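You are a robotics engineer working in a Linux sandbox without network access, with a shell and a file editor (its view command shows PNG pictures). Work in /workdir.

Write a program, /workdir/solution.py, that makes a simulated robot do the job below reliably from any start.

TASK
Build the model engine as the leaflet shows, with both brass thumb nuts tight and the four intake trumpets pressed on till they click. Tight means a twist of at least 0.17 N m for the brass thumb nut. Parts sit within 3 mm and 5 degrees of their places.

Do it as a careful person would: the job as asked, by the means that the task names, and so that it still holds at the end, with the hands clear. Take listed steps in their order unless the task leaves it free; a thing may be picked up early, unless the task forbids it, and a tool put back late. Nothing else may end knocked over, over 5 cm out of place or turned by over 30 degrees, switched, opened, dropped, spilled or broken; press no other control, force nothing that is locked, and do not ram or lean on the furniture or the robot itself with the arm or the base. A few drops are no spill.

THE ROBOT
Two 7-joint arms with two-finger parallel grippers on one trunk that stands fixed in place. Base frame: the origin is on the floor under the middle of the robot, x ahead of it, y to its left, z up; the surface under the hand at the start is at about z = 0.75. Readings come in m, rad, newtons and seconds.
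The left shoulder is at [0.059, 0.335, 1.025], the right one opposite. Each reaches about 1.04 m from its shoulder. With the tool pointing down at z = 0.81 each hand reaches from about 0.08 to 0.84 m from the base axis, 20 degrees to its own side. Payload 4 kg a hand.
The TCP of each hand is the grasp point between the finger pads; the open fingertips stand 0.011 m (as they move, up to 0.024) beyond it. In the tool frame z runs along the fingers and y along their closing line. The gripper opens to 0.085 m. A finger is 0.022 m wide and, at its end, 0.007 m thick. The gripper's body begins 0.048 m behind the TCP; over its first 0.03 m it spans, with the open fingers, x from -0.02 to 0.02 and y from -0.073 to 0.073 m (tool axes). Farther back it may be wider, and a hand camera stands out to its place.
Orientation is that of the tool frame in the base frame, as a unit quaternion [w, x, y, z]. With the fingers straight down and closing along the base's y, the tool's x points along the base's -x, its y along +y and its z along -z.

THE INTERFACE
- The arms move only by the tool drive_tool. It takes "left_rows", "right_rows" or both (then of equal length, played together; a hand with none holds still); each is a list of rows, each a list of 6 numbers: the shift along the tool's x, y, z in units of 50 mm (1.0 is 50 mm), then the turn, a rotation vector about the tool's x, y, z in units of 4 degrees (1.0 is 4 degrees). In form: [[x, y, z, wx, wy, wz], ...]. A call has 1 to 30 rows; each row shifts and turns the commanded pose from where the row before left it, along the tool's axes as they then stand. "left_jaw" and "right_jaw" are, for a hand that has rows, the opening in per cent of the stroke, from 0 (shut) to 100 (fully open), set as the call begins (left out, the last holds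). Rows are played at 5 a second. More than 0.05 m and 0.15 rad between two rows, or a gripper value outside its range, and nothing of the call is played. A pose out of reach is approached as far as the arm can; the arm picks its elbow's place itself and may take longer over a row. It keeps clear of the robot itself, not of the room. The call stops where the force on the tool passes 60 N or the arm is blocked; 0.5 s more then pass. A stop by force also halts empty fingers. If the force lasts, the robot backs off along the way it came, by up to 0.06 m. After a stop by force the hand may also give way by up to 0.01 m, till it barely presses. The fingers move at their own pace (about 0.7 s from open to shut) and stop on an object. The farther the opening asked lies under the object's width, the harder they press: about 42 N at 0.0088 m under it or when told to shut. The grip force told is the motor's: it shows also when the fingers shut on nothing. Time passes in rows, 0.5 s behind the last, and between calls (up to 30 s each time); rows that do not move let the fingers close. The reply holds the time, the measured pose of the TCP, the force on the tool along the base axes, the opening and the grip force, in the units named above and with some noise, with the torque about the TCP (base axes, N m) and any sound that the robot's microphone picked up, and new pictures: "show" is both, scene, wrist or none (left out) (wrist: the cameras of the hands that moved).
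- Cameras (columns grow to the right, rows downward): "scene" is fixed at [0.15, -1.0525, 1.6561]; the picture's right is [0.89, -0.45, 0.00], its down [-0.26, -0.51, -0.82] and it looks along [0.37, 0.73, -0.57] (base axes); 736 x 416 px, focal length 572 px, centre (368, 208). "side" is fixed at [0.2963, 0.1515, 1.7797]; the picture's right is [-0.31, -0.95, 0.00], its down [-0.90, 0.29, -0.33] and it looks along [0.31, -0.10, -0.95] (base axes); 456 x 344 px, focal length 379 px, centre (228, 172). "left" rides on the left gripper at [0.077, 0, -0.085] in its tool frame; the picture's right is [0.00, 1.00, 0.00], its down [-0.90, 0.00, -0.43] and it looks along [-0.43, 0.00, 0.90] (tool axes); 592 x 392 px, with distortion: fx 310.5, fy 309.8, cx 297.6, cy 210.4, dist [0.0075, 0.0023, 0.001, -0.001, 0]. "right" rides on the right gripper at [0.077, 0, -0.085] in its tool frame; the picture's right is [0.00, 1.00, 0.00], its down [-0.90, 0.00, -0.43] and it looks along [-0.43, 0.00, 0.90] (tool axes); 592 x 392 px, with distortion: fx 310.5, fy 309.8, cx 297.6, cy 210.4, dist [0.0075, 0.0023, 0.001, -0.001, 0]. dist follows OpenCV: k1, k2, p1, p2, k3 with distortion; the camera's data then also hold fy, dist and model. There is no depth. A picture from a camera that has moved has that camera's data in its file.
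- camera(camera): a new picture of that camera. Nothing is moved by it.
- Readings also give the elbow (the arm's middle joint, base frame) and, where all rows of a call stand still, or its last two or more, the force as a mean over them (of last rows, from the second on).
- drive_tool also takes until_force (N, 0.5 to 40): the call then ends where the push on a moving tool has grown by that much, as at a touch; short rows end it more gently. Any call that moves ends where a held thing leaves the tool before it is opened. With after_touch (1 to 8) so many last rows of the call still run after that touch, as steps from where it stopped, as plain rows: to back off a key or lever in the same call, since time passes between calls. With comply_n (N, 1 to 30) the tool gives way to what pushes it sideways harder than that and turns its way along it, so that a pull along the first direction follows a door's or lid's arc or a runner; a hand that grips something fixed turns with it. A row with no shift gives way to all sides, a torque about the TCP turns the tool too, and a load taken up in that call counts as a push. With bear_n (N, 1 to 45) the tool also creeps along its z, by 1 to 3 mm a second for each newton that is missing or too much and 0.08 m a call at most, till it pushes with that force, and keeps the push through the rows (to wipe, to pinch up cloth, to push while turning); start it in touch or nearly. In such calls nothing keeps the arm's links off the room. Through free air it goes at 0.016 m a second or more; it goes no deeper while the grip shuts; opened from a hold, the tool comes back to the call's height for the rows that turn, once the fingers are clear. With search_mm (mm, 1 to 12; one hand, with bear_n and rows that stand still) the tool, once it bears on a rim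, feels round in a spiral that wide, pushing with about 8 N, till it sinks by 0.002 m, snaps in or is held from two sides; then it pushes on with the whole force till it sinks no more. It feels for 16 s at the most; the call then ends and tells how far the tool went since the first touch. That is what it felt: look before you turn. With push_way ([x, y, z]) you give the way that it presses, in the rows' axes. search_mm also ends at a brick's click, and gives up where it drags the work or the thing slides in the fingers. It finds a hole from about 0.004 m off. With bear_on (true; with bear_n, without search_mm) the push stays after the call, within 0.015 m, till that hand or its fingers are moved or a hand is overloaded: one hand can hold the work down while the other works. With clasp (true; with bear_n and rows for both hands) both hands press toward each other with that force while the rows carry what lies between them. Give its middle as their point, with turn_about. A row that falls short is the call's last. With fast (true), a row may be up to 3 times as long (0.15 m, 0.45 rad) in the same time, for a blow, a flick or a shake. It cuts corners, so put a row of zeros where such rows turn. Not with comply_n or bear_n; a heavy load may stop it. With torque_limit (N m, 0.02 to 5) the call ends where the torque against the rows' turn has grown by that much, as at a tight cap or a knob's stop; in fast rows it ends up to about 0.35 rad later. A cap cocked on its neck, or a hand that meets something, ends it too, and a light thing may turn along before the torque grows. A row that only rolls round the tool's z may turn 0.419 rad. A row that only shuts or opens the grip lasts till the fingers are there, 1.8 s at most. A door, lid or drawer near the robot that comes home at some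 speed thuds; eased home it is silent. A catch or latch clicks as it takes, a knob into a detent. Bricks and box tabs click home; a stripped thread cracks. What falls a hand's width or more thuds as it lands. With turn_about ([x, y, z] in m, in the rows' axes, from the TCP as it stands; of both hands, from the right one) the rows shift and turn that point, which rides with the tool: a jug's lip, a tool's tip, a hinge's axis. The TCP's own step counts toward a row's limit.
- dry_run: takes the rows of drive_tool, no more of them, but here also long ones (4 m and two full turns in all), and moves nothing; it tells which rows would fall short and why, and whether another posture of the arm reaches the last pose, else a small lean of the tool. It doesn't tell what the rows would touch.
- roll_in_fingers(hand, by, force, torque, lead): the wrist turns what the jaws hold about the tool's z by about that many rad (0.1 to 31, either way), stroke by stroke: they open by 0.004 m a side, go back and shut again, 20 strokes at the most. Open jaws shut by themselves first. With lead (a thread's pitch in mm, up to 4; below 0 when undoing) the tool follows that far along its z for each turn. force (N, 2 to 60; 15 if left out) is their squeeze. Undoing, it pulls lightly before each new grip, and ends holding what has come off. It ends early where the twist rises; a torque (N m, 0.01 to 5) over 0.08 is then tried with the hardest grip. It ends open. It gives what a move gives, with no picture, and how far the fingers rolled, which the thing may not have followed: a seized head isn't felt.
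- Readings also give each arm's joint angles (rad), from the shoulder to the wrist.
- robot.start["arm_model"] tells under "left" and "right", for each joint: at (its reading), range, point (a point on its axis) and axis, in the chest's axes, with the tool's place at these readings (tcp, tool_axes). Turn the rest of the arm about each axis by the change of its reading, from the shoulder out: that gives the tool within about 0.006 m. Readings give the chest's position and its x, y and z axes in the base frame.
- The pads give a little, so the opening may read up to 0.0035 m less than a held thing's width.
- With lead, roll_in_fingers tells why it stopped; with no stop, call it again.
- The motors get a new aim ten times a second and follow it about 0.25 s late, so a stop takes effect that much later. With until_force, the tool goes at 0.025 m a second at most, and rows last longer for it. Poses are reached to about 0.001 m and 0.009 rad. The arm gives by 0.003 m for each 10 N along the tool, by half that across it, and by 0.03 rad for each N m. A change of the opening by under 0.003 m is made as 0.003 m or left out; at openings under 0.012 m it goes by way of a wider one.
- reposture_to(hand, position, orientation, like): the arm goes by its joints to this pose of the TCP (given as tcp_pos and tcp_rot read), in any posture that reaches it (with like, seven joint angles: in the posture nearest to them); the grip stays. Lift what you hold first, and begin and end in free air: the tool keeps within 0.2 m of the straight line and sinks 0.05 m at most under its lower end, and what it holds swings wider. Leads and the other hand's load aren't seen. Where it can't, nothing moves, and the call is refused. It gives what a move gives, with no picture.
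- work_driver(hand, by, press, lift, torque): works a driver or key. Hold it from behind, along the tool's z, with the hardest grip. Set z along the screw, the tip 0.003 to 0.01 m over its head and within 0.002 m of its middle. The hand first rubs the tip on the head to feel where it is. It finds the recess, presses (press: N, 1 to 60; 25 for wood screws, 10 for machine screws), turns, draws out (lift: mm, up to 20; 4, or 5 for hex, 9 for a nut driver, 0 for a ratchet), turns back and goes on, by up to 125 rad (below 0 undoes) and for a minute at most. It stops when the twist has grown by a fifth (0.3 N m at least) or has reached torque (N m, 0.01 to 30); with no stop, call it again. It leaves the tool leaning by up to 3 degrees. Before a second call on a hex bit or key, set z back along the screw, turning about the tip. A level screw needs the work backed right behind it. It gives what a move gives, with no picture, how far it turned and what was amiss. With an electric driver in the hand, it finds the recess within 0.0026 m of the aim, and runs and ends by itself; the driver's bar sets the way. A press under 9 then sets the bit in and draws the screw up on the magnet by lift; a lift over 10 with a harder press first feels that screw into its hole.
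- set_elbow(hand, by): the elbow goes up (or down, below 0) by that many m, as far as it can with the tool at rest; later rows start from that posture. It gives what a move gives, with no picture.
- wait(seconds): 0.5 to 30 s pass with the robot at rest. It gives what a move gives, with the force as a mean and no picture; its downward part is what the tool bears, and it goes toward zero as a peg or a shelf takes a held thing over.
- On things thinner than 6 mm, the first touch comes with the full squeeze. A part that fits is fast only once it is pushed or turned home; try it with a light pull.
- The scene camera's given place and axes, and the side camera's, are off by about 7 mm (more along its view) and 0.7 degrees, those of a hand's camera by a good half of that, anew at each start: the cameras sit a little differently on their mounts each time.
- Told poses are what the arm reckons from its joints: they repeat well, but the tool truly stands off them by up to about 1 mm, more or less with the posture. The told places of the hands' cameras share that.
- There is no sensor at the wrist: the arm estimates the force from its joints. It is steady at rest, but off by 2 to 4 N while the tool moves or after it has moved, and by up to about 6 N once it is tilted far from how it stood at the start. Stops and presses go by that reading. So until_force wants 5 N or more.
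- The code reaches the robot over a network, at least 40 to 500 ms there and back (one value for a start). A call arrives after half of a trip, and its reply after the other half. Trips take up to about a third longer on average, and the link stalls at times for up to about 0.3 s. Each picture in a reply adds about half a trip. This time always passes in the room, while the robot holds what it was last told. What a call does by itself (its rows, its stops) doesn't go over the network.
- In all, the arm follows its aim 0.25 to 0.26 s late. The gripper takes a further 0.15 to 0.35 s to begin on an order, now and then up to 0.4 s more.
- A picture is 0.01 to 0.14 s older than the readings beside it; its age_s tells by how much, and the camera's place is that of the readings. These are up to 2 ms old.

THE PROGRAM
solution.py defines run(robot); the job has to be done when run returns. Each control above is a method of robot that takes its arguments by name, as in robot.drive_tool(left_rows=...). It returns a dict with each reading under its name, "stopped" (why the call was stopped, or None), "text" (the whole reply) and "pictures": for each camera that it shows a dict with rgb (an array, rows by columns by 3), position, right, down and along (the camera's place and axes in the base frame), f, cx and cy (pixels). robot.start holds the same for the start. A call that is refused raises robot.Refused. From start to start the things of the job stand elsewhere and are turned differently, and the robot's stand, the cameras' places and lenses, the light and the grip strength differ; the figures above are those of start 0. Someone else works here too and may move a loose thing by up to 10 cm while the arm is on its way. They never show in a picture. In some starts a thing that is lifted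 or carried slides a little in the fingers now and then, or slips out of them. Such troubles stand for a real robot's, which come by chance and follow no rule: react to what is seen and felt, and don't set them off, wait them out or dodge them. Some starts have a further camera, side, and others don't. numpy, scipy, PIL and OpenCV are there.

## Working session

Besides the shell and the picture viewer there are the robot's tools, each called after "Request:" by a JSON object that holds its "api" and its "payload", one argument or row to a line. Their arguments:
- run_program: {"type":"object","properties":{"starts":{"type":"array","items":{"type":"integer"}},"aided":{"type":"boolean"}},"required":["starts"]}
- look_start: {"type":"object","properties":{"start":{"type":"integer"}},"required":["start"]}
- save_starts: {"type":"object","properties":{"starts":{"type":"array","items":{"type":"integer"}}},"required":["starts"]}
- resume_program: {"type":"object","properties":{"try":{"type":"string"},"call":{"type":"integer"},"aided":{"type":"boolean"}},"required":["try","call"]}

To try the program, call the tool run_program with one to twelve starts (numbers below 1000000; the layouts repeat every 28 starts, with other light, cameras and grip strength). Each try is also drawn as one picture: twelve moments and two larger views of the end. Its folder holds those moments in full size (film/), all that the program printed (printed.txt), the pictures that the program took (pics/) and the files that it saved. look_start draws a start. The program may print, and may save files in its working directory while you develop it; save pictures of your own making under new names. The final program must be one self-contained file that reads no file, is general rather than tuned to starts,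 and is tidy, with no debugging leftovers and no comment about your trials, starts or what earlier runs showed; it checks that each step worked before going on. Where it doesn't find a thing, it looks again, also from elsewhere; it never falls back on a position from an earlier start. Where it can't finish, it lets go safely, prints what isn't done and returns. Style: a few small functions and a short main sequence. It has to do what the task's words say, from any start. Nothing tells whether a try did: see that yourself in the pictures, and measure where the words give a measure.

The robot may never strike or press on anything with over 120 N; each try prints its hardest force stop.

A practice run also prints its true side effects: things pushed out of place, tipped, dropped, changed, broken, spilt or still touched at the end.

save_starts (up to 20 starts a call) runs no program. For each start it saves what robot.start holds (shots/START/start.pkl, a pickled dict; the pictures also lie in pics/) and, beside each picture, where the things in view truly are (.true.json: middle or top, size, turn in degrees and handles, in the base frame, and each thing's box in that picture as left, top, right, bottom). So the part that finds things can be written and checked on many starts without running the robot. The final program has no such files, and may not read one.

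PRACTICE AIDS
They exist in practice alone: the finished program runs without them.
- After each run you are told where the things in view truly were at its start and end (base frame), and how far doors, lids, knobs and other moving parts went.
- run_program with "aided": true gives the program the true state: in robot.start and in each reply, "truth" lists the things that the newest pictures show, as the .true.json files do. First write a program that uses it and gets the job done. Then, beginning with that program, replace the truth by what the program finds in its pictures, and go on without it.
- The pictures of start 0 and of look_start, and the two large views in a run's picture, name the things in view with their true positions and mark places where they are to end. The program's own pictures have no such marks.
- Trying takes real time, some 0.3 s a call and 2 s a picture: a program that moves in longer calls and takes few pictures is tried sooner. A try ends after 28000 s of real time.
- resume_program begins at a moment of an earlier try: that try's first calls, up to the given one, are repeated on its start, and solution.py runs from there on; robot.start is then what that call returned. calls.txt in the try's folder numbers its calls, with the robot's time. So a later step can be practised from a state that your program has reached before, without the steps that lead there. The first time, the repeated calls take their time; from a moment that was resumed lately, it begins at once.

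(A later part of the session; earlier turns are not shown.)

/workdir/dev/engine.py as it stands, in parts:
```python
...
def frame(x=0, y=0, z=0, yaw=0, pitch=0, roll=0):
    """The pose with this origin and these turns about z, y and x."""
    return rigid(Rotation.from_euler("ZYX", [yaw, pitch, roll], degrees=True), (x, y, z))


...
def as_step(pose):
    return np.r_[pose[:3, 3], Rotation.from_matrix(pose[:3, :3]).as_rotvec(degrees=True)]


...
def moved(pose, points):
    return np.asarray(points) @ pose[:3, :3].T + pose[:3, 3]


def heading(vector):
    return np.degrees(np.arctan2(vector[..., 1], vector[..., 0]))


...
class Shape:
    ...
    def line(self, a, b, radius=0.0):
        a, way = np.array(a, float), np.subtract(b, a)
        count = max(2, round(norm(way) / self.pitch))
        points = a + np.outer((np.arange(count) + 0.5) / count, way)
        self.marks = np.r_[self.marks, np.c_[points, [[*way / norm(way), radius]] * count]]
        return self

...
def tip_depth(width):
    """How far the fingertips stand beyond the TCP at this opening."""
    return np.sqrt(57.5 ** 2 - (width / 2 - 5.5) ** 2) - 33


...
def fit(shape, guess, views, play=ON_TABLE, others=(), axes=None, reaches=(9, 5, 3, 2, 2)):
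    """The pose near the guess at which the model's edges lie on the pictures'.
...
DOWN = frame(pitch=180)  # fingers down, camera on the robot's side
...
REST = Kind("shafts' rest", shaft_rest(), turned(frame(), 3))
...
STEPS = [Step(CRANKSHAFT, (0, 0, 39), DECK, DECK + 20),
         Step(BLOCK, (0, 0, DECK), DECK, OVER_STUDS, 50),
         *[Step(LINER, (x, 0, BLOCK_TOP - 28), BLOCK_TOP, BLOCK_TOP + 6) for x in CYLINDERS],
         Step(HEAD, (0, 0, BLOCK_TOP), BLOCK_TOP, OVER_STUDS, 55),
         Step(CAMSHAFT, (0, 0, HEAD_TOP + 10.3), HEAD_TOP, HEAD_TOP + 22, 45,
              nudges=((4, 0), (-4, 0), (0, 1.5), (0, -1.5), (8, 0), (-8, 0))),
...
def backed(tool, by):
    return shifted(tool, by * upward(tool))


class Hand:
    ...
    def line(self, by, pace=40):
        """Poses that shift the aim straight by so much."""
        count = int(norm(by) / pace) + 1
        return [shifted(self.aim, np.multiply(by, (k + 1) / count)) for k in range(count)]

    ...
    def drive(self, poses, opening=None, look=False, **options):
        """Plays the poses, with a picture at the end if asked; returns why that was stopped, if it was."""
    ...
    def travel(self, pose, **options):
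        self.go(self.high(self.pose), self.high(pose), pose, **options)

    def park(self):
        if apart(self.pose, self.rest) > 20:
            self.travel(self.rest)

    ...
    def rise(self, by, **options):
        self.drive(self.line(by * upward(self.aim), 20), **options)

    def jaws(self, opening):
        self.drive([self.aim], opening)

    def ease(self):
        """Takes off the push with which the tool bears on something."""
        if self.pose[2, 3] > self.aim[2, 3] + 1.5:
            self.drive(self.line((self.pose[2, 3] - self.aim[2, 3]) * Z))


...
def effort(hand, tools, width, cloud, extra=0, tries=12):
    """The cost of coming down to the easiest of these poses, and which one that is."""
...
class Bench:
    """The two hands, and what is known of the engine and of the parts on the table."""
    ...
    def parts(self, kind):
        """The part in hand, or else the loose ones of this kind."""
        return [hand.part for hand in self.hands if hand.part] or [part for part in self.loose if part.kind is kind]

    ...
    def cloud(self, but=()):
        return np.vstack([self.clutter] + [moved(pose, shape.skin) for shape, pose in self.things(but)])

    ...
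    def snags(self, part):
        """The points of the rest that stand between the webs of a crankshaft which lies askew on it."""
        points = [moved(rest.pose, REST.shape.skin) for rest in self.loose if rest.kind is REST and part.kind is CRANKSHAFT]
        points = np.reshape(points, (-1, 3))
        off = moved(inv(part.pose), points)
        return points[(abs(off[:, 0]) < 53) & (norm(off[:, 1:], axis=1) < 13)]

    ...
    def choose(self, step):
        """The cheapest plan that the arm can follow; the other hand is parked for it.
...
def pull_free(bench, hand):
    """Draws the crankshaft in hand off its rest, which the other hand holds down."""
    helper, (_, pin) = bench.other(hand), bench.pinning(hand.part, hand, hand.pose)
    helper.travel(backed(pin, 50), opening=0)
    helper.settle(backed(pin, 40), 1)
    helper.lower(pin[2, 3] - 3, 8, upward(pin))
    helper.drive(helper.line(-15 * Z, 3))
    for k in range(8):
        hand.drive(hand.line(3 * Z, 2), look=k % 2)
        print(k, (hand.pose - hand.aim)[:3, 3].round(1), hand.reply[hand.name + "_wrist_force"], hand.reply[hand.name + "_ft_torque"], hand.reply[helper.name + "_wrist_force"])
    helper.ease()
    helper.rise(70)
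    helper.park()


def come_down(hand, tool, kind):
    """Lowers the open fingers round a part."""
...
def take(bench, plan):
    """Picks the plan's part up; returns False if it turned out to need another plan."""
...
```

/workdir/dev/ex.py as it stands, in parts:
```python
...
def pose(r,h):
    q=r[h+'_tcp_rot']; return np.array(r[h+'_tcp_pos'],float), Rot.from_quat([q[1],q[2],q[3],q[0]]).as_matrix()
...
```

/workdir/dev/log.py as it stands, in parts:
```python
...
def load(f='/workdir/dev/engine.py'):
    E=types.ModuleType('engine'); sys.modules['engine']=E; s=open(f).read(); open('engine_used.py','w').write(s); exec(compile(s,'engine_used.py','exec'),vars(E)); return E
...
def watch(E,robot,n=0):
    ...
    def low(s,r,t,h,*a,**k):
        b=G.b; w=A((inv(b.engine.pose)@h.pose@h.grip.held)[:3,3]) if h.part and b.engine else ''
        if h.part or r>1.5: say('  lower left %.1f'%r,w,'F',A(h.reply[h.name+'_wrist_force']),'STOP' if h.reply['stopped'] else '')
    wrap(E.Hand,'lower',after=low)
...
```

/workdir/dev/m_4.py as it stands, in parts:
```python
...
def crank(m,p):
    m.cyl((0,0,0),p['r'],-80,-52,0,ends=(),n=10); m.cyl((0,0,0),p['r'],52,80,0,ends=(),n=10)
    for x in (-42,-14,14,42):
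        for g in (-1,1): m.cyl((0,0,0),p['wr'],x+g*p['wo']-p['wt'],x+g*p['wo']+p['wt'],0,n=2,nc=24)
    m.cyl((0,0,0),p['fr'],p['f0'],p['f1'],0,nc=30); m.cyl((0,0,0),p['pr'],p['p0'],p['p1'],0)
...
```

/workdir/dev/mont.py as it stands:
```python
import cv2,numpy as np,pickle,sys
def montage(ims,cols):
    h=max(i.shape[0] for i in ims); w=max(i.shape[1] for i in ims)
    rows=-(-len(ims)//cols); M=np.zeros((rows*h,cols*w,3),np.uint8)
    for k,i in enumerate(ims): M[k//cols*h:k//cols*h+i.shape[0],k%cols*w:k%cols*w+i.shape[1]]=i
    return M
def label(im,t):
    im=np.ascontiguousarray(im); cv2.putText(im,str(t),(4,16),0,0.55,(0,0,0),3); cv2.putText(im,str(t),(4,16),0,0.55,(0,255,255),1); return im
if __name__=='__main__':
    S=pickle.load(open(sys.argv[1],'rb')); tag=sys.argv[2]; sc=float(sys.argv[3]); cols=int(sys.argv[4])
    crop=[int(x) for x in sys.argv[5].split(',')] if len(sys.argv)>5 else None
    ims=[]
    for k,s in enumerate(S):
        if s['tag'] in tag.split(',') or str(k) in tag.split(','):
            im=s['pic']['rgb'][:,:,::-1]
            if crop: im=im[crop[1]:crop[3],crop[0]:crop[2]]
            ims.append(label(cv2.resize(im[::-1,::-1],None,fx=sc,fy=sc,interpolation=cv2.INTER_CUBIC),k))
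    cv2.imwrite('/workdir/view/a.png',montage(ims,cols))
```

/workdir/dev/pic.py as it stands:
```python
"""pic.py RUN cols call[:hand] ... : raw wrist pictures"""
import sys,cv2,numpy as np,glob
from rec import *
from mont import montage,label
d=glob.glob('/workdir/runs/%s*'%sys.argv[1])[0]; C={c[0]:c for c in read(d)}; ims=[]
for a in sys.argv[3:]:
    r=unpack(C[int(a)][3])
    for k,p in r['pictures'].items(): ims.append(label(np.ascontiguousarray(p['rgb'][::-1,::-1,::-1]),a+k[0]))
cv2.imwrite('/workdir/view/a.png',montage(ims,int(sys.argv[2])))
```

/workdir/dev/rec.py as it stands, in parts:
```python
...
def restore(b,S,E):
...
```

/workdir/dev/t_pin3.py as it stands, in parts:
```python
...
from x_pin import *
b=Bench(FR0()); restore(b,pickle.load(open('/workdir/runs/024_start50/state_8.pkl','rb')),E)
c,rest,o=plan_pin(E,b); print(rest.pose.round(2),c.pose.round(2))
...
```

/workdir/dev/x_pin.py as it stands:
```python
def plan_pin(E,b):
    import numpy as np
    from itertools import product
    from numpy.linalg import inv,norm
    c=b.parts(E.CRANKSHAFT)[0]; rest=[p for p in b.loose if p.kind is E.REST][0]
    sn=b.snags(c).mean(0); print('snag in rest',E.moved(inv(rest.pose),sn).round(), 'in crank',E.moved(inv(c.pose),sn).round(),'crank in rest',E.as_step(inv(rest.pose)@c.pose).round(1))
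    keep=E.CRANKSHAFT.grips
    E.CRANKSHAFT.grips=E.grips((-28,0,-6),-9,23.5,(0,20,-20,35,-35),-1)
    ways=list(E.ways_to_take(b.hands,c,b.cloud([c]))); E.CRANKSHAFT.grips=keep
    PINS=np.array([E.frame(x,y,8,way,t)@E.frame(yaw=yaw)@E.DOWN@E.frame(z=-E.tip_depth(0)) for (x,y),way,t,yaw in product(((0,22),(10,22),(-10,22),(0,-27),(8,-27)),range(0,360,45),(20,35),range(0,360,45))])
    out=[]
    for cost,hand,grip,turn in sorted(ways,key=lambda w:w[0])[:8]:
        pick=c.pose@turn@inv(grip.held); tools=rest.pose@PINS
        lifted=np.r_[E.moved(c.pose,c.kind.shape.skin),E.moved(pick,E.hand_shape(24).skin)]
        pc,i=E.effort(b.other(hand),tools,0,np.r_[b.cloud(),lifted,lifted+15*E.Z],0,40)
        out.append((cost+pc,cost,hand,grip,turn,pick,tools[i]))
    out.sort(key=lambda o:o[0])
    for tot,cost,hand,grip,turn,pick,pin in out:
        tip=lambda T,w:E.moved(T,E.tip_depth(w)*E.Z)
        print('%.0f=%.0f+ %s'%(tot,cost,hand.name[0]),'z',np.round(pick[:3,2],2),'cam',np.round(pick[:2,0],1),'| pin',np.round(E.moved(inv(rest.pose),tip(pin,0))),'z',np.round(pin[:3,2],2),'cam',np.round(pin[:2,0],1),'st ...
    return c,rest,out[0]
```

```bash
cd /workdir/dev; cat /workdir/runs/028_start50/log.txt; python pic.py 028 3 11 17 18 19 20 21 22 23 24 2>&1 | tail -3; cat /workdir/runs/028_start50/calls.txt | cut -c1-150 | tail -18
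```

```text
  10   20 PLAN crankshaft r cost 10 from [716.1 -129.4 27.2] tilt 14 -> seat tilt 10 0.4s J56 [47.2 88.2]
  11   25   spot 45/45/19/19/19/19/5/5 m 33 [-0.4 -0.2 0.0 -0.0 -0.0 -0.1]
  15   32   lower left 14.9 [63.5 113.6 27.9] F [0.2 0.1 1.9] STOP
  23   44   took w 24.0
7 13.4 s drive_tool
8 15.3 s drive_tool
9 20.0 s drive_tool
10 20.4 s dry_run
11 24.8 s drive_tool
12 27.0 s drive_tool
13 29.2 s drive_tool
14 30.8 s drive_tool
15 32.2 s drive_tool
16 33.8 s drive_tool
17 35.3 s drive_tool
18 36.8 s drive_tool
19 38.4 s drive_tool
20 40.0 s drive_tool
21 41.1 s drive_tool
22 42.3 s drive_tool
23 43.9 s drive_tool
24 45.0 s drive_tool
```

View /workdir/view/a.png

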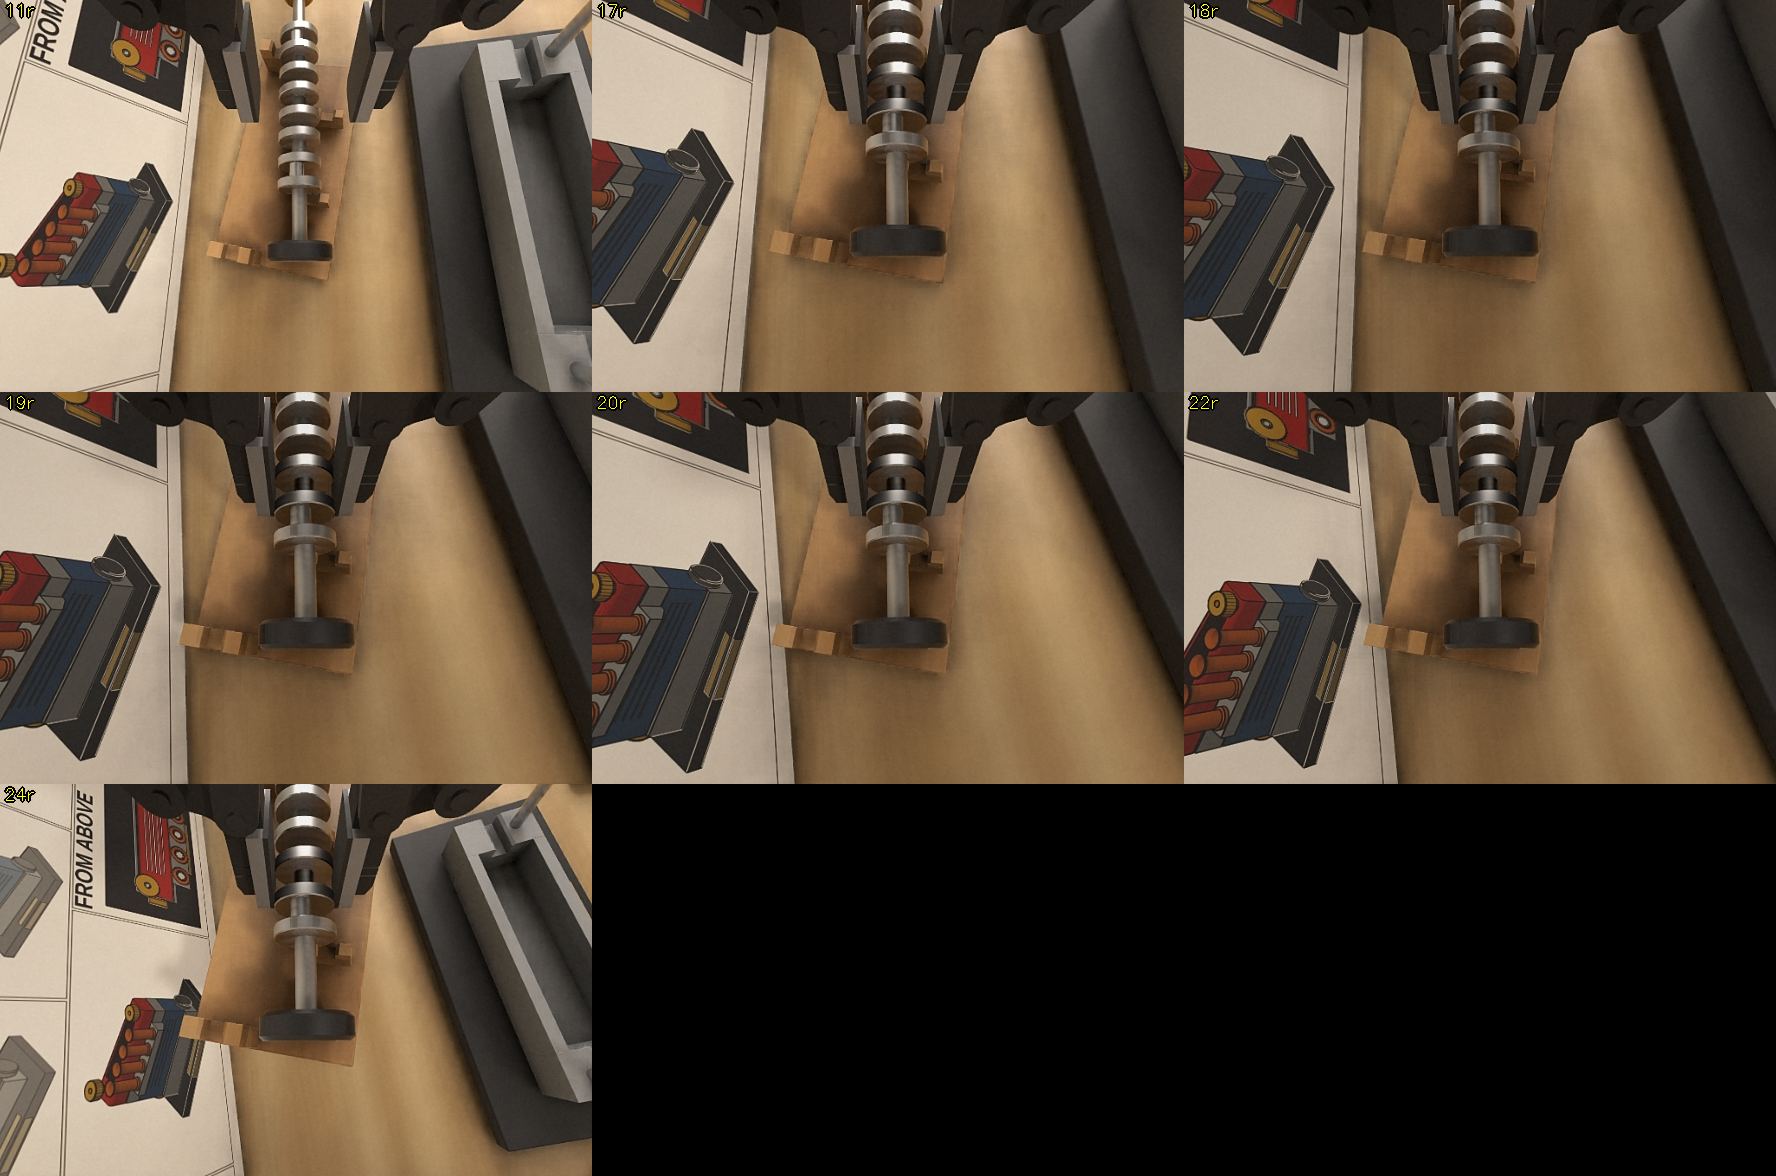

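```bash
cd /workdir; cat > solution.py <<'EOF'
import sys; sys.path.insert(0,'/workdir/dev')
from log import *
from numpy.linalg import inv
def run(robot):
    E=load(); G=watch(E,robot,8); b=E.Bench(G.R); restore(b,pickle.load(open('/workdir/runs/024_start50/state_8.pkl','rb')),E)
    for h in b.hands: h.aim=h.pose
    E.Bench.pinning=lambda *a:(0,None)
    rest=[p for p in b.loose if p.kind is E.REST][0]; crank=b.parts(E.CRANKSHAFT)[0]
    hand=b.hands[1]; b.hands[0].park()
    def rep(k): print(k,E.as_step(inv(hand.aim)@hand.pose).round(1),hand.reply[hand.name+'_wrist_force'],hand.reply[hand.name+'_ft_torque'],round(hand.width,1),hand.reply['stopped'])
    def refit():
        v=[hand.view]
        rest.pose=E.fit(E.REST.shape,rest.pose,v,others=[(crank.kind.shape,crank.pose)]); crank.pose=E.fit(crank.kind.shape,crank.pose,v,crank.lie.play)
        print('crank in rest',E.as_step(inv(rest.pose)@crank.pose).round(1))
    tools=np.array([rest.pose@E.frame(-60,-4.5,14,pitch=t)@E.frame(yaw=y)@E.DOWN@E.frame(z=-E.tip_depth(67)) for t in (0,15,-15) for y in (0,180)])
    c,i=E.effort(hand,tools,85,b.cloud([crank,rest])); tool=tools[i]; print(c,i)
    hand.travel(E.backed(tool,55),opening=85,look=True); refit()
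    E.come_down(hand,tool,E.REST); rep('down')
    hand.drive([hand.aim],50,look=True); rep('squeeze')
    hand.drive([hand.aim]*3,look=True); rep('squeeze')
    hand.jaws(85); hand.rise(55,look=True); refit()
    def free(bench,hand):
        shaft=hand.aim@hand.grip.held
        sn=b.snags(hand.part); top=sn[sn[:,2]>sn[:,2].max()-3].mean(0)
        askew=(E.heading(rest.pose[:3,0])-E.heading(shaft[:3,0])+90)%180-90
        print('askew',askew,'pivot',E.moved(inv(rest.pose),top))
        hand.rise(12,look=True); rep('up')
        hand.drive(hand.line(-34*E.Z,3),look=True); rep('press')
        for by in (4,4,-4,-4,-4,-4,4,4):
            a=hand.aim
            hand.drive([E.frame(*top,np.sign(askew)*by*(j+1)/2)@E.frame(*-top)@a for j in range(2)],look=True); rep(by)
        hand.ease()
        hand.rise(15,look=True); rep('up')
    E.pull_free=free
    for i in range(3):
        plan=b.choose(E.STEPS[0])
        if E.take(b,plan): break
    plan.hand.rise(10,look=True)
EOF
```

```text
(no output)
```

Request:
{"api": "resume_program", "payload": {
  "try": "024_start50",
  "call": 8
}}

```text
start 50: the program ran to its end; ended at 79 s after 34 calls; force stops 0; side effects: eng crank is still touched; picture: runs/029_start50/film.png
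truly, at the start (base frame, m): engine crankcase middle [0.6, -0.07, 0.82], turned -88.0 degrees; crankshaft middle [0.716, -0.128, 0.777], turned 91.0 degrees; cylinder block middle [0.459, 0.172, 0.77], turned 151.0 degrees; cylinder liner middle [0.774, 0.261, 0.764], turned -149.0 degrees; cylinder liner middle [0.578, 0.08, 0.764], turned 150.0 degrees; cylinder liner middle [0.642, 0.185, 0.764], turned -140.0 degrees; cylinder liner middle [0.671, 0.236, 0.764], turned -75.0 degrees; cylinder head middle [0.568, -0.317, 0.767], turned -104.0 degrees; camshaft middle [0.655, 0.093, 0.757], turned 142.0 degrees; cam cover middle [0.448, -0.041, 0.762], turned -98.0 degrees; brass thumb nut middle [0.703, -0.444, 0.757], turned -74.0 degrees; brass thumb nut middle [0.702, -0.295, 0.757], turned 74.0 degrees; intake trumpet middle [0.495, -0.185, 0.76], turned 66.0 degrees; intake trumpet middle [0.811, -0.37, 0.76], turned 148.0 degrees; intake trumpet middle [0.696, -0.347, 0.76], turned -133.0 degrees; intake trumpet middle [0.757, -0.335, 0.76], turned -44.0 degrees
truly, at the end (base frame, m): engine crankcase middle [0.6, -0.07, 0.82], turned -88.0 degrees; crankshaft middle [0.705, -0.129, 0.856], turned 92.0 degrees; cylinder block middle [0.459, 0.172, 0.77], turned 151.0 degrees; cylinder liner middle [0.774, 0.261, 0.764], turned -149.0 degrees; cylinder liner middle [0.578, 0.08, 0.764], turned 150.0 degrees; cylinder liner middle [0.642, 0.185, 0.764], turned -140.0 degrees; cylinder liner middle [0.671, 0.236, 0.764], turned -75.0 degrees; cylinder head middle [0.568, -0.317, 0.767], turned -104.0 degrees; camshaft middle [0.655, 0.093, 0.757], turned 142.0 degrees; cam cover middle [0.448, -0.041, 0.762], turned -98.0 degrees; brass thumb nut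 middle [0.703, -0.444, 0.757], turned -74.0 degrees; brass thumb nut middle [0.702, -0.295, 0.757], turned 74.0 degrees; intake trumpet middle [0.495, -0.185, 0.76], turned 66.0 degrees; intake trumpet middle [0.811, -0.37, 0.76], turned 148.0 degrees; intake trumpet middle [0.696, -0.347, 0.76], turned -133.0 degrees; intake trumpet middle [0.757, -0.335, 0.76], turned -44.0 degrees
3.698748418595552 2
crank in rest [  23.4   -3.9   26.5   -2.5   -0.3 -168.5]
down [-1.2 -1.3  1.0  0.1 -0.3 -0.0] [0.7, -0.1, -0.9] [0.06, 0.01, -0.03] 85.2 None
squeeze [ 0.9 -0.6 -2.8  0.2 -0.1  0.3] [1.5, 1.1, 4.2] [0.06, 0.19, -0.12] 59.7 None
squeeze [ 0.7 -0.5 -2.6  0.2 -0.1  0.2] [1.6, 1.1, 4.1] [0.06, 0.15, -0.09] 58.8 None
crank in rest [  23.6    0.4   27.6   -0.3   -0.0 -171.7]
askew -9.854246861308667 pivot [65.0  7.8 29.3]
up [-0.7 -1.6  1.4  0.5  0.0  0.4] [0.2, 0.2, -2.6] [0.01, 0.05, -0.11] 24.0 None
press [  4.3   4.6 -16.9  -0.9   0.4   0.2] [-4.6, -1.3, 20.5] [0.07, -0.09, 0.17] 23.7 None
4 [  4.9   3.4 -15.6  -0.4   0.4  -0.7] [-5.1, -0.5, 18.9] [-0.06, -0.31, 0.37] 23.7 None
4 [  5.0   3.8 -15.0  -0.7   0.5  -0.6] [-4.3, -0.3, 19.5] [0.03, -0.09, 0.35] 23.7 None
-4 [  4.5   7.7 -13.8  -1.3   0.6   0.7] [2.1, 1.2, 16.5] [0.1, -0.11, -0.29] 23.7 None
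-4 [  3.1   8.0 -14.2  -1.3   0.6   0.9] [3.1, 1.8, 16.4] [-0.01, -0.07, -0.41] 23.7 None
-4 [  3.3   8.1 -14.2  -1.5   0.4   0.8] [4.8, 0.9, 16.0] [0.26, -0.18, -0.35] 23.7 None
-4 [  2.9   8.1 -14.3  -1.2   0.3   0.8] [3.3, 1.4, 18.1] [0.26, -0.18, -0.46] 23.7 None
4 [  3.4   3.9 -14.5  -0.5   0.1  -0.7] [-2.1, -1.2, 19.5] [0.04, -0.04, 0.43] 23.7 None
4 [  4.3   3.6 -14.1  -0.3   0.3  -0.8] [-4.6, -0.3, 17.0] [-0.03, -0.12, 0.34] 23.7 None
up [-0.9 -1.5  1.1  0.4 -0.1 -0.0] [-0.1, 1.0, -3.2] [-0.05, 0.0, -0.08] 23.7 None
```

```bash
cd /workdir/dev; cat /workdir/runs/029_start50/log.txt; python pic.py 029 3 $(seq 9 45) 2>&1 | tail -3; python -c "
from PIL import Image; im=Image.open('/workdir/view/a.png'); print(im.size)"
```

```text
  21   44 PLAN crankshaft r cost 10 from [720.4 -128.8 27.7] tilt 14 -> seat tilt 10 0.5s J56 [33.9 74.5]
  22   48   spot 28/28/16/16/16/16/4/4 m 33 [-0.5 -0.7 0.2 0.0 0.0 1.2]
  41   78   took w 23.7
    r=unpack(C[int(a)][3])
             ~^^^^^^^^
KeyError: 43
(1776, 1176)
```

View /workdir/view/a.png

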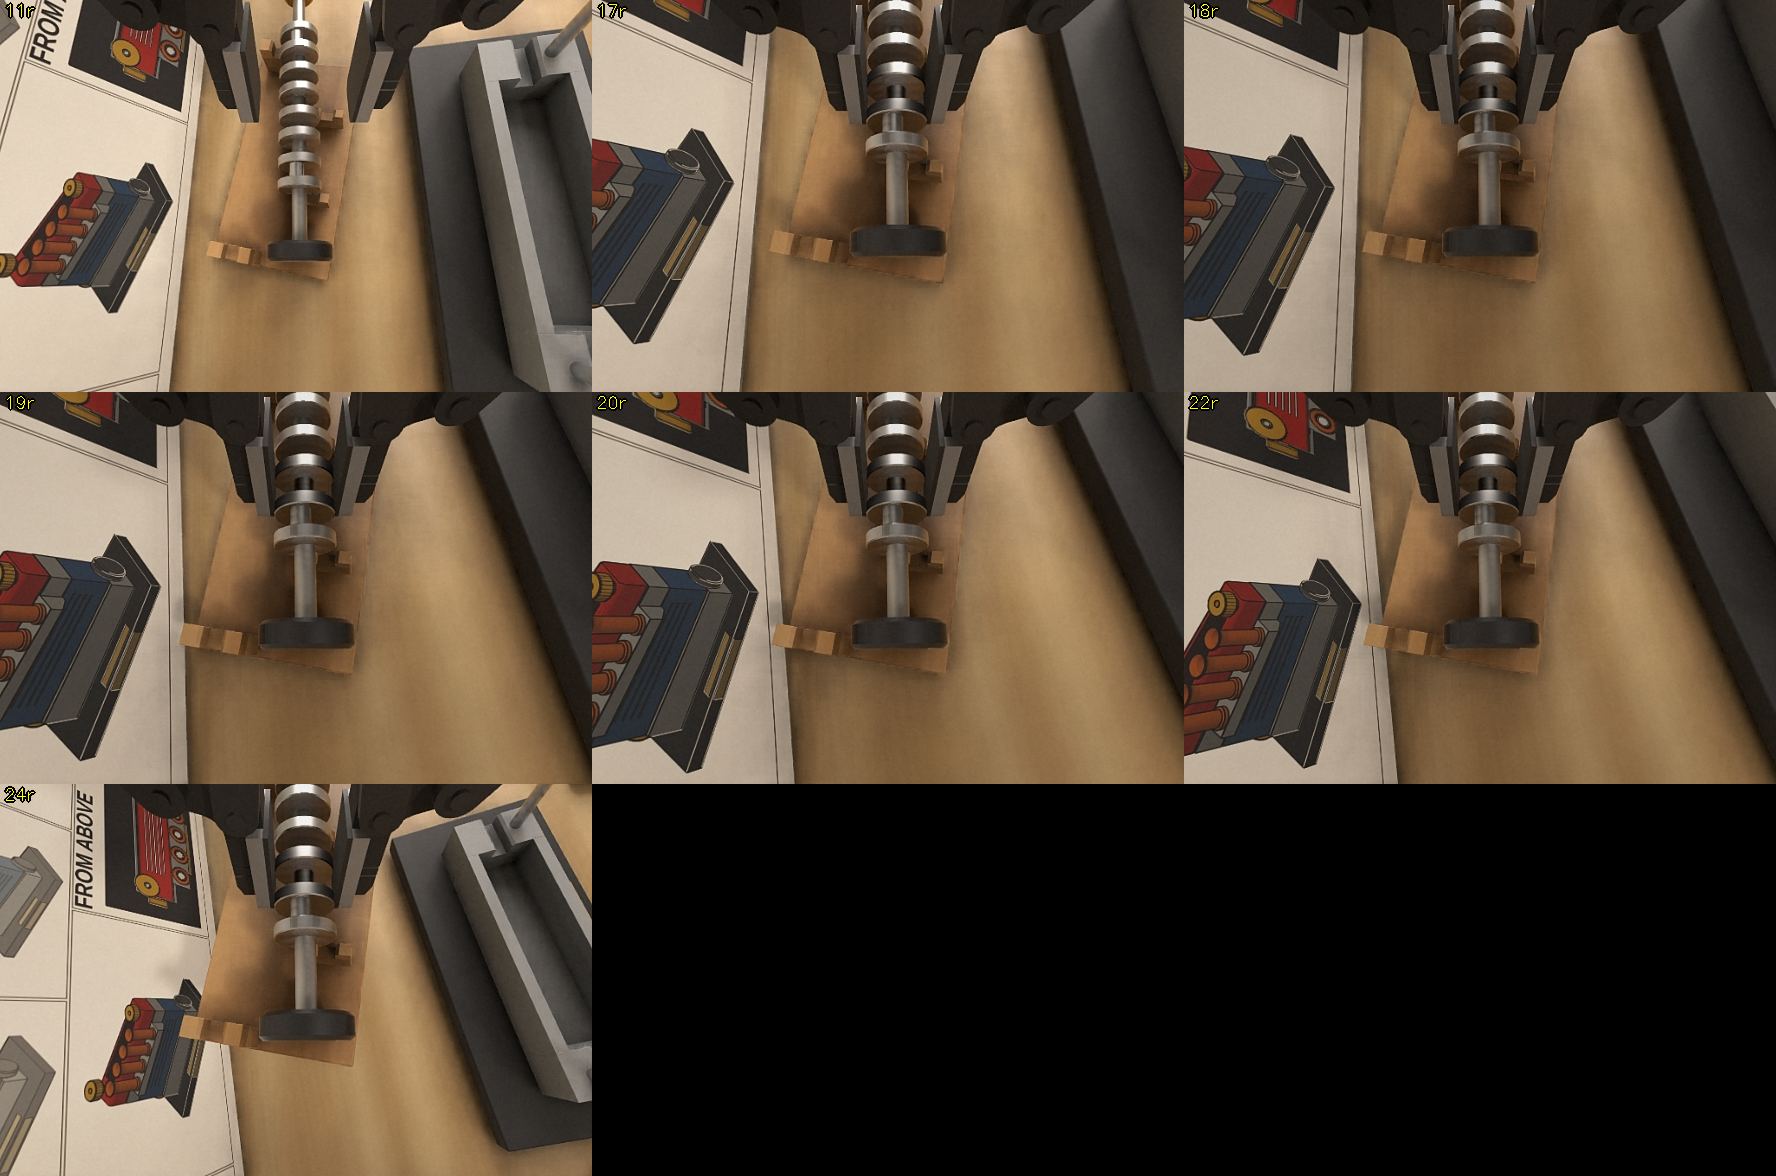

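```bash
cd /workdir/dev; cat t_crop.py | head -20; python t_crop.py 029 4 1.5 150 0 450 320 $(seq 9 42) 2>&1 | tail -3;  python -c "
from PIL import Image; im=Image.open('/workdir/view/a.png'); print(im.size)"
```

```text
"""t_crop.py RUN cols scale x0 y0 x1 y1 calls... (coordinates in the flipped picture)"""
import sys,cv2,numpy as np,glob
from rec import *
from mont import montage,label
d=glob.glob('/workdir/runs/%s*'%sys.argv[1])[0]; C={c[0]:c for c in read(d)}; ims=[]; sc=float(sys.argv[3]); x0,y0,x1,y1=map(int,sys.argv[4:8])
for a in sys.argv[8:]:
    r=unpack(C[int(a)][3])
    for k,p in r['pictures'].items(): ims.append(label(cv2.resize(np.ascontiguousarray(p['rgb'][::-1,::-1,::-1][y0:y1,x0:x1]),None,fx=sc,fy=sc,interpolation=cv2.INTER_CUBIC),a+k[0]))
cv2.imwrite('/workdir/view/a.png',montage(ims,int(sys.argv[2])))
(1800, 2400)
```

View /workdir/view/a.png

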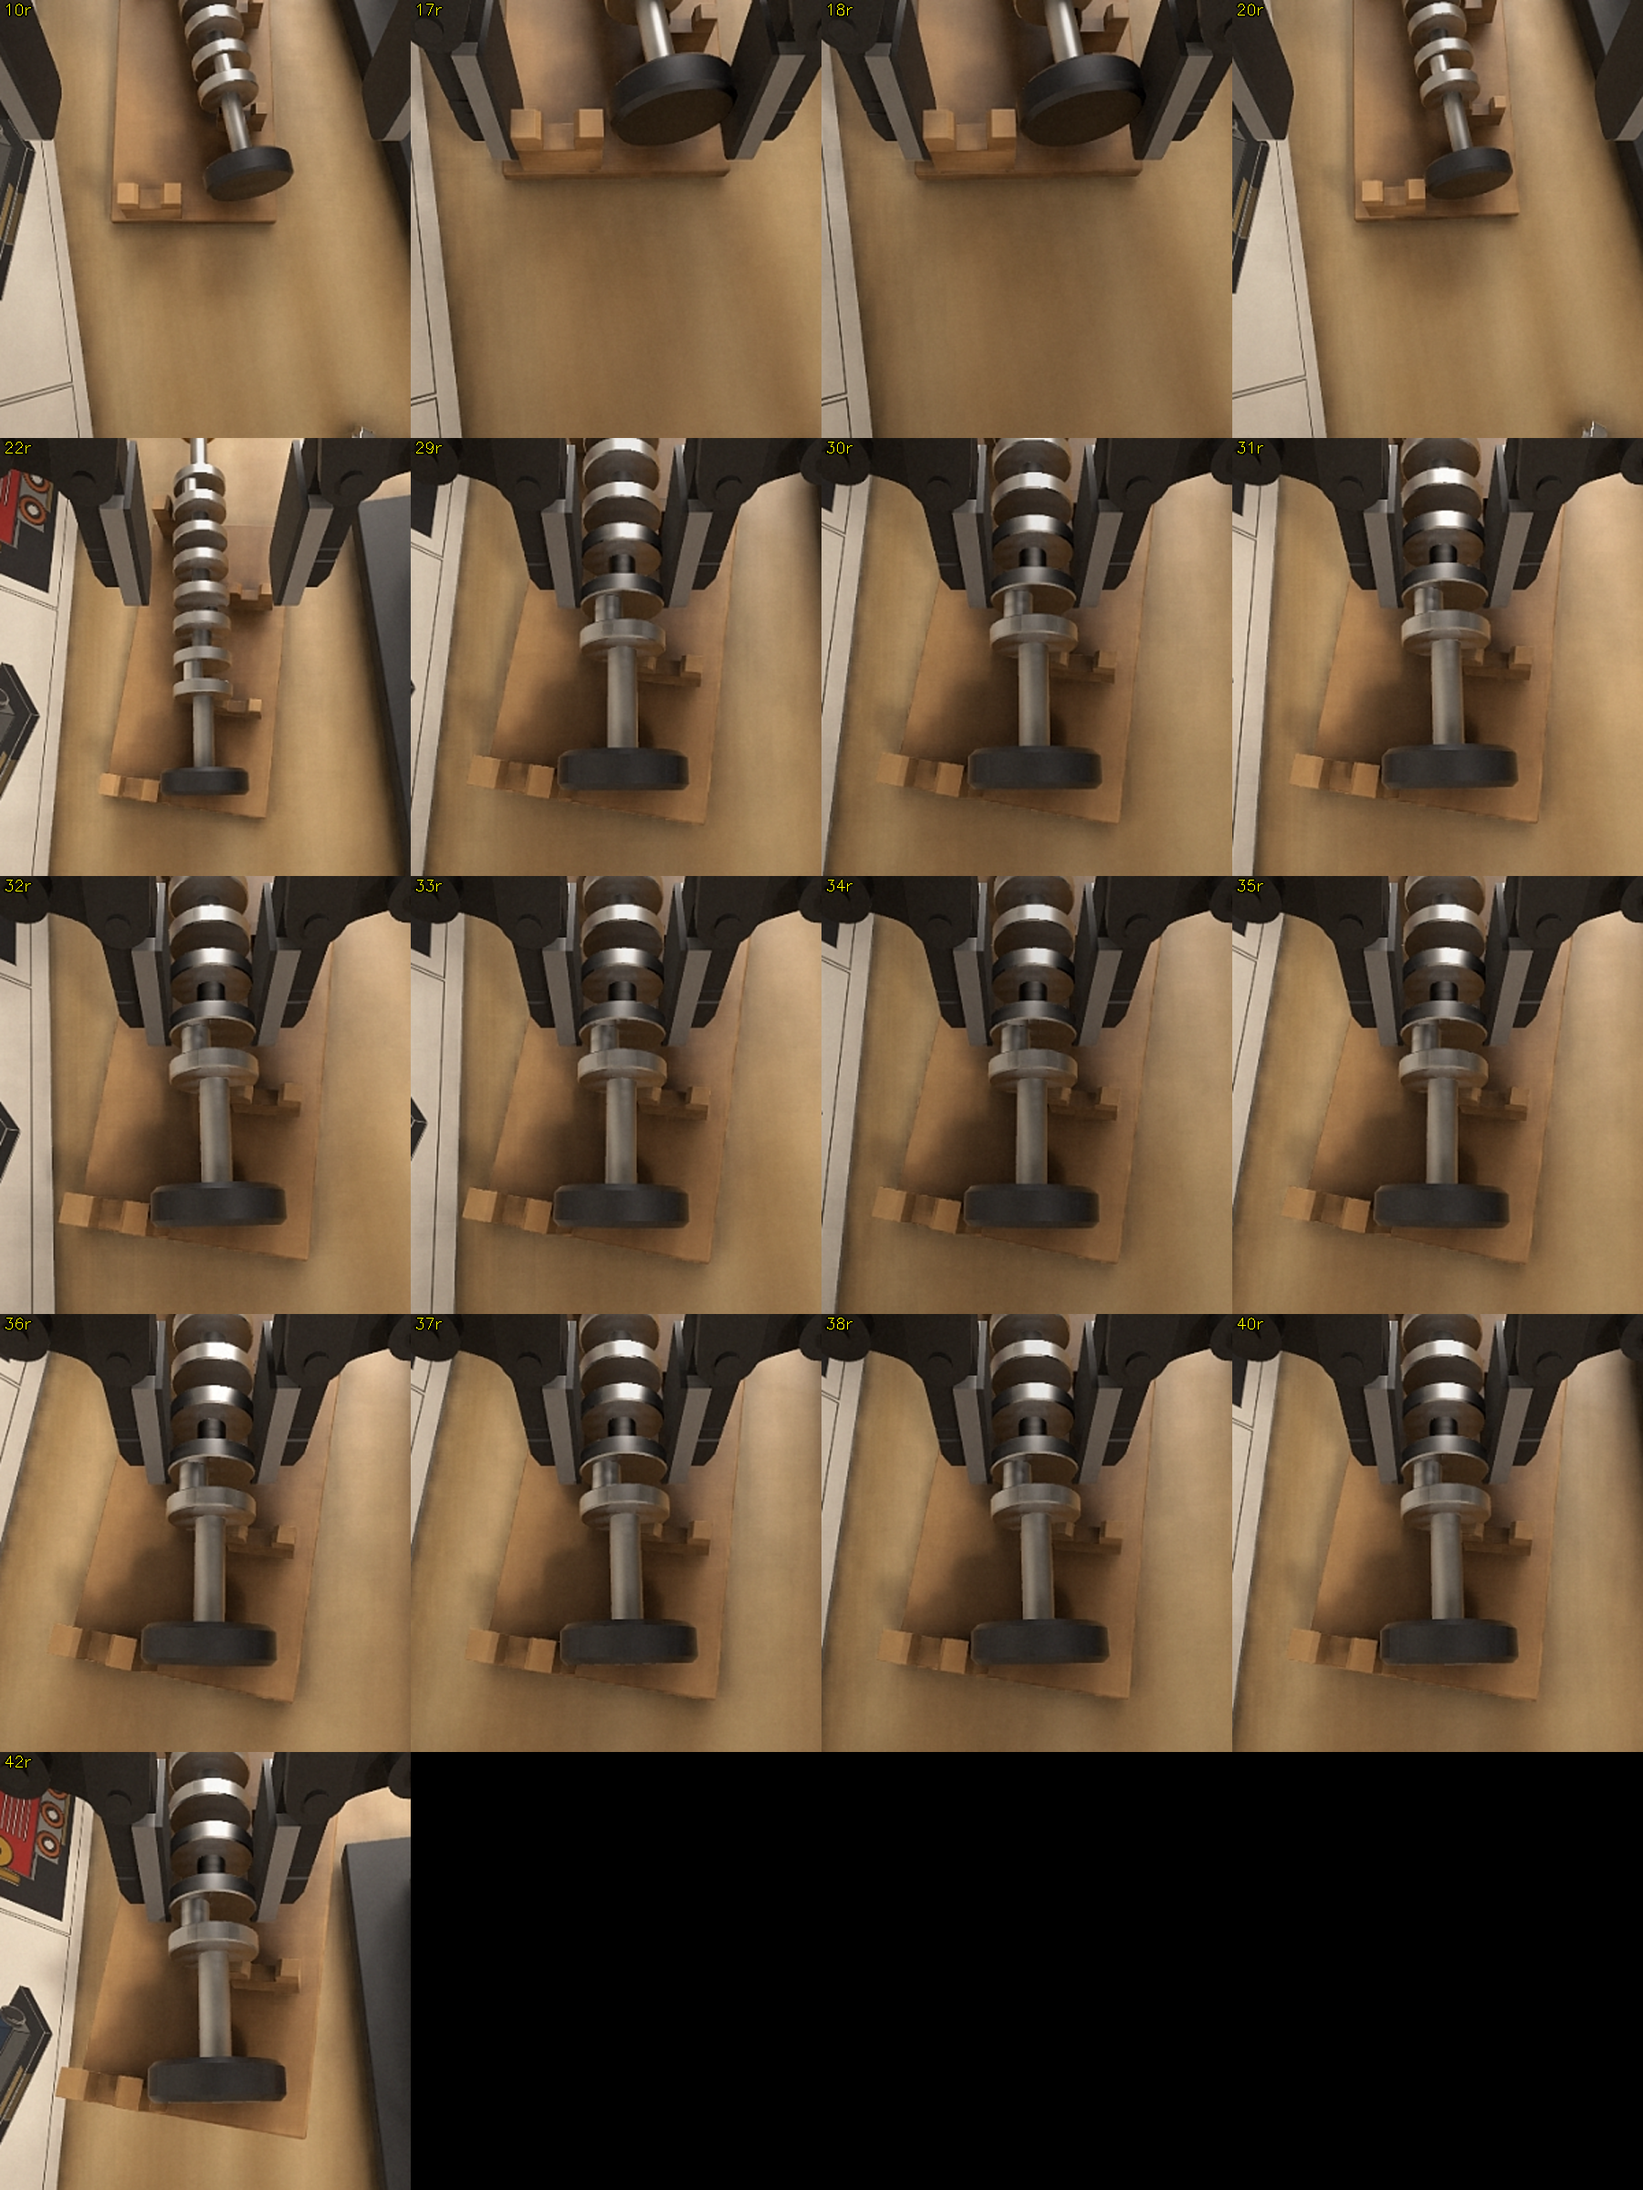

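```bash
cd /workdir/dev; cat ed.py; grep -n "entangled" -A8 src_023b/6_shop.py | head -40; grep -n "rock_free" -B3 -A3 src_023b/7_work.py | tail -12; grep -v "^ *$" /workdir/runs/024_start31/log.txt | head -30; cat /workdir/runs/024_start31/calls.txt | sed -n 8,30p
```

```text
class Ed:
    def __init__(s,f): s.f=f if '/' in f else '/workdir/dev/src/'+f; s.s=open(s.f).read()
    def rep(s,a,b,n=1):
        assert s.s.count(a)==n or (n==0 and a in s.s),(s.s.count(a),a)
        s.s=s.s.replace(a,b); return s
    def between(s,a,b,new):
        i=s.s.index(a); j=s.s.index(b,i+1) if b else len(s.s)
        s.s=s.s[:i]+new+s.s[j:]; return s
    def save(s): open(s.f,'w').write(s.s)
9:def rock_free(hand):
10-    """Levels the crankshaft in hand and rocks it as it rises, to shed a post of its rest from between its webs."""
11-    shaft = hand.aim @ hand.grip.held
12-    yaw, _, roll = Rotation.from_matrix(shaft[:3, :3]).as_euler("ZYX", degrees=True)
--
40-    hand.part, hand.grip = part, replace(plan.grip, held=held)
41-    bench.loose.remove(part)
42-    if part.kind is CRANKSHAFT and part.pose[2, 3] > TABLE + 18 and abs(part.pose[2, 0]) > 0.03:
43:        rock_free(hand)
44-    hand.rise(55)
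45-    bench.botched.pop()
46-    return True
   8   16 LOCATE 40s engine [595.1 69.6 -90.0] {'block': 1, 'cover': 1, ' head': 1, 'shaft': 2, 'b nut': 2, 'umpet': 4, 'liner': 4, ' rest': 1}
  10   50 PLAN crankshaft r cost 8 from [742.7 -39.0 22.2] tilt 20 -> seat tilt 0 0.5s J56 [20.2 77.8]
  11   54   spot 14/14/5/5/24/24/10/10 m 40 [0.3 -0.5 -0.1 0.0 0.0 -0.1]
  25  109   took w 23.8
  26  112   held 11/37/27/47/3/9/25/0 [-3.3 0.1 0.3 -0.3 -1.6 0.6] w 23.8
  26  112   eng 73 [0.6 -0.6 -0.4 -0.1]
  29  118   lower left -0.1 [0.4 -0.7 63.7] F [-1.4 1.2 -0.8] 
  30  119   held 11/28/28/30/54/29/34/12 [0.1 -0.0 -0.2 -0.0 0.5 0.1] w 23.8
  30  119   eng 76 [0.1 0.3 0.1 -0.0]
  35  124   lower left -0.6 [-0.2 -0.4 49.6] F [-0.1 2.3 0.1] 
  37  127   eng 77 [-0.3 0.2 0.0 0.0]
  37  127   SEATED 0.3 crankshaft 54/54/22 [-0.1 0.0 1.0 0.0 0.5 -0.1]
  39  135 PLAN camshaft l cost 20 from [507.8 75.5 7.6] tilt 0 -> stage0 [380.0 -40.0] tilt 0 3.8s J56 [16.1 73.9]
  40  139   spot 12/12/3/3/4/4/7/7 m 41 [0.3 0.6 0.0 0.0 -0.0 0.1]
  44  145   took w 10.9
  45  148   held 0/11/10/10/6/11/9/2 [0.0 0.2 -0.0 -0.0 0.3 0.0] w 10.9
  47  151   lower left 2.8 [110.2 -214.3 7.8] F [-0.6 -0.6 0.8] STOP
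  50  154 PLAN cylinder block l cost 3 from [588.1 309.6 0.1] tilt 0 -> seat tilt 0 2.0s J56 [38.6 57.2]
  51  160   spot 46/46/39/39/48/48/73/73 m 75 [44.5 27.4 -0.2 0.0 -0.0 1.6]
  52  160 PLAN cylinder block l cost 3 from [556.8 351.5 -0.1] tilt 0 -> seat tilt 0 2.0s J56 [33.5 59.2]
  53  165   spot 34/34/53/53/74/74/34/34 m 36 [5.5 2.6 0.1 0.0 0.0 -0.0]
  57  171   took w 35.9
  58  173   held 31/39/22/41/64/34/37/58 [0.5 0.1 -0.7 -0.0 0.0 0.1] w 35.9
  58  173   eng 54 [-1.5 -0.9 -0.3 -0.0]
  60  175   lower left 0.5 [-0.4 0.5 144.5] F [0.5 -0.5 -2.1] 
  61  176   held 30/74/23/45/61/39/34/58 [0.1 0.0 -0.1 -0.0 0.1 -0.0] w 35.9
  61  176   eng 59 [0.1 0.1 -0.2 0.0]
  65  184   lower left 4.3 [0.8 0.2 45.0] F [0.5 -0.9 3.9] 
  68  187   eng 65 [0.4 0.3 -0.1 0.0]
  68  187   SEATED 0.6 cylinder block 73/73/73 [-0.8 0.3 2.2 -0.2 0.6 -0.1]
8 15.9 s drive_tool
9 49.6 s drive_tool
10 49.7 s dry_run
11 54.1 s drive_tool
12 56.6 s drive_tool
13 58.6 s drive_tool
14 60.0 s drive_tool
15 64.8 s drive_tool
16 69.6 s drive_tool
17 74.4 s drive_tool
18 79.3 s drive_tool
19 84.1 s drive_tool
20 88.9 s drive_tool
21 93.7 s drive_tool
22 98.5 s drive_tool
23 103.2 s drive_tool
24 108.0 s drive_tool
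25 109.3 s drive_tool
26 111.7 s drive_tool
27 112.8 s drive_tool
28 113.6 s drive_tool
29 118.4 s drive_tool
30 119.4 s drive_tool
```

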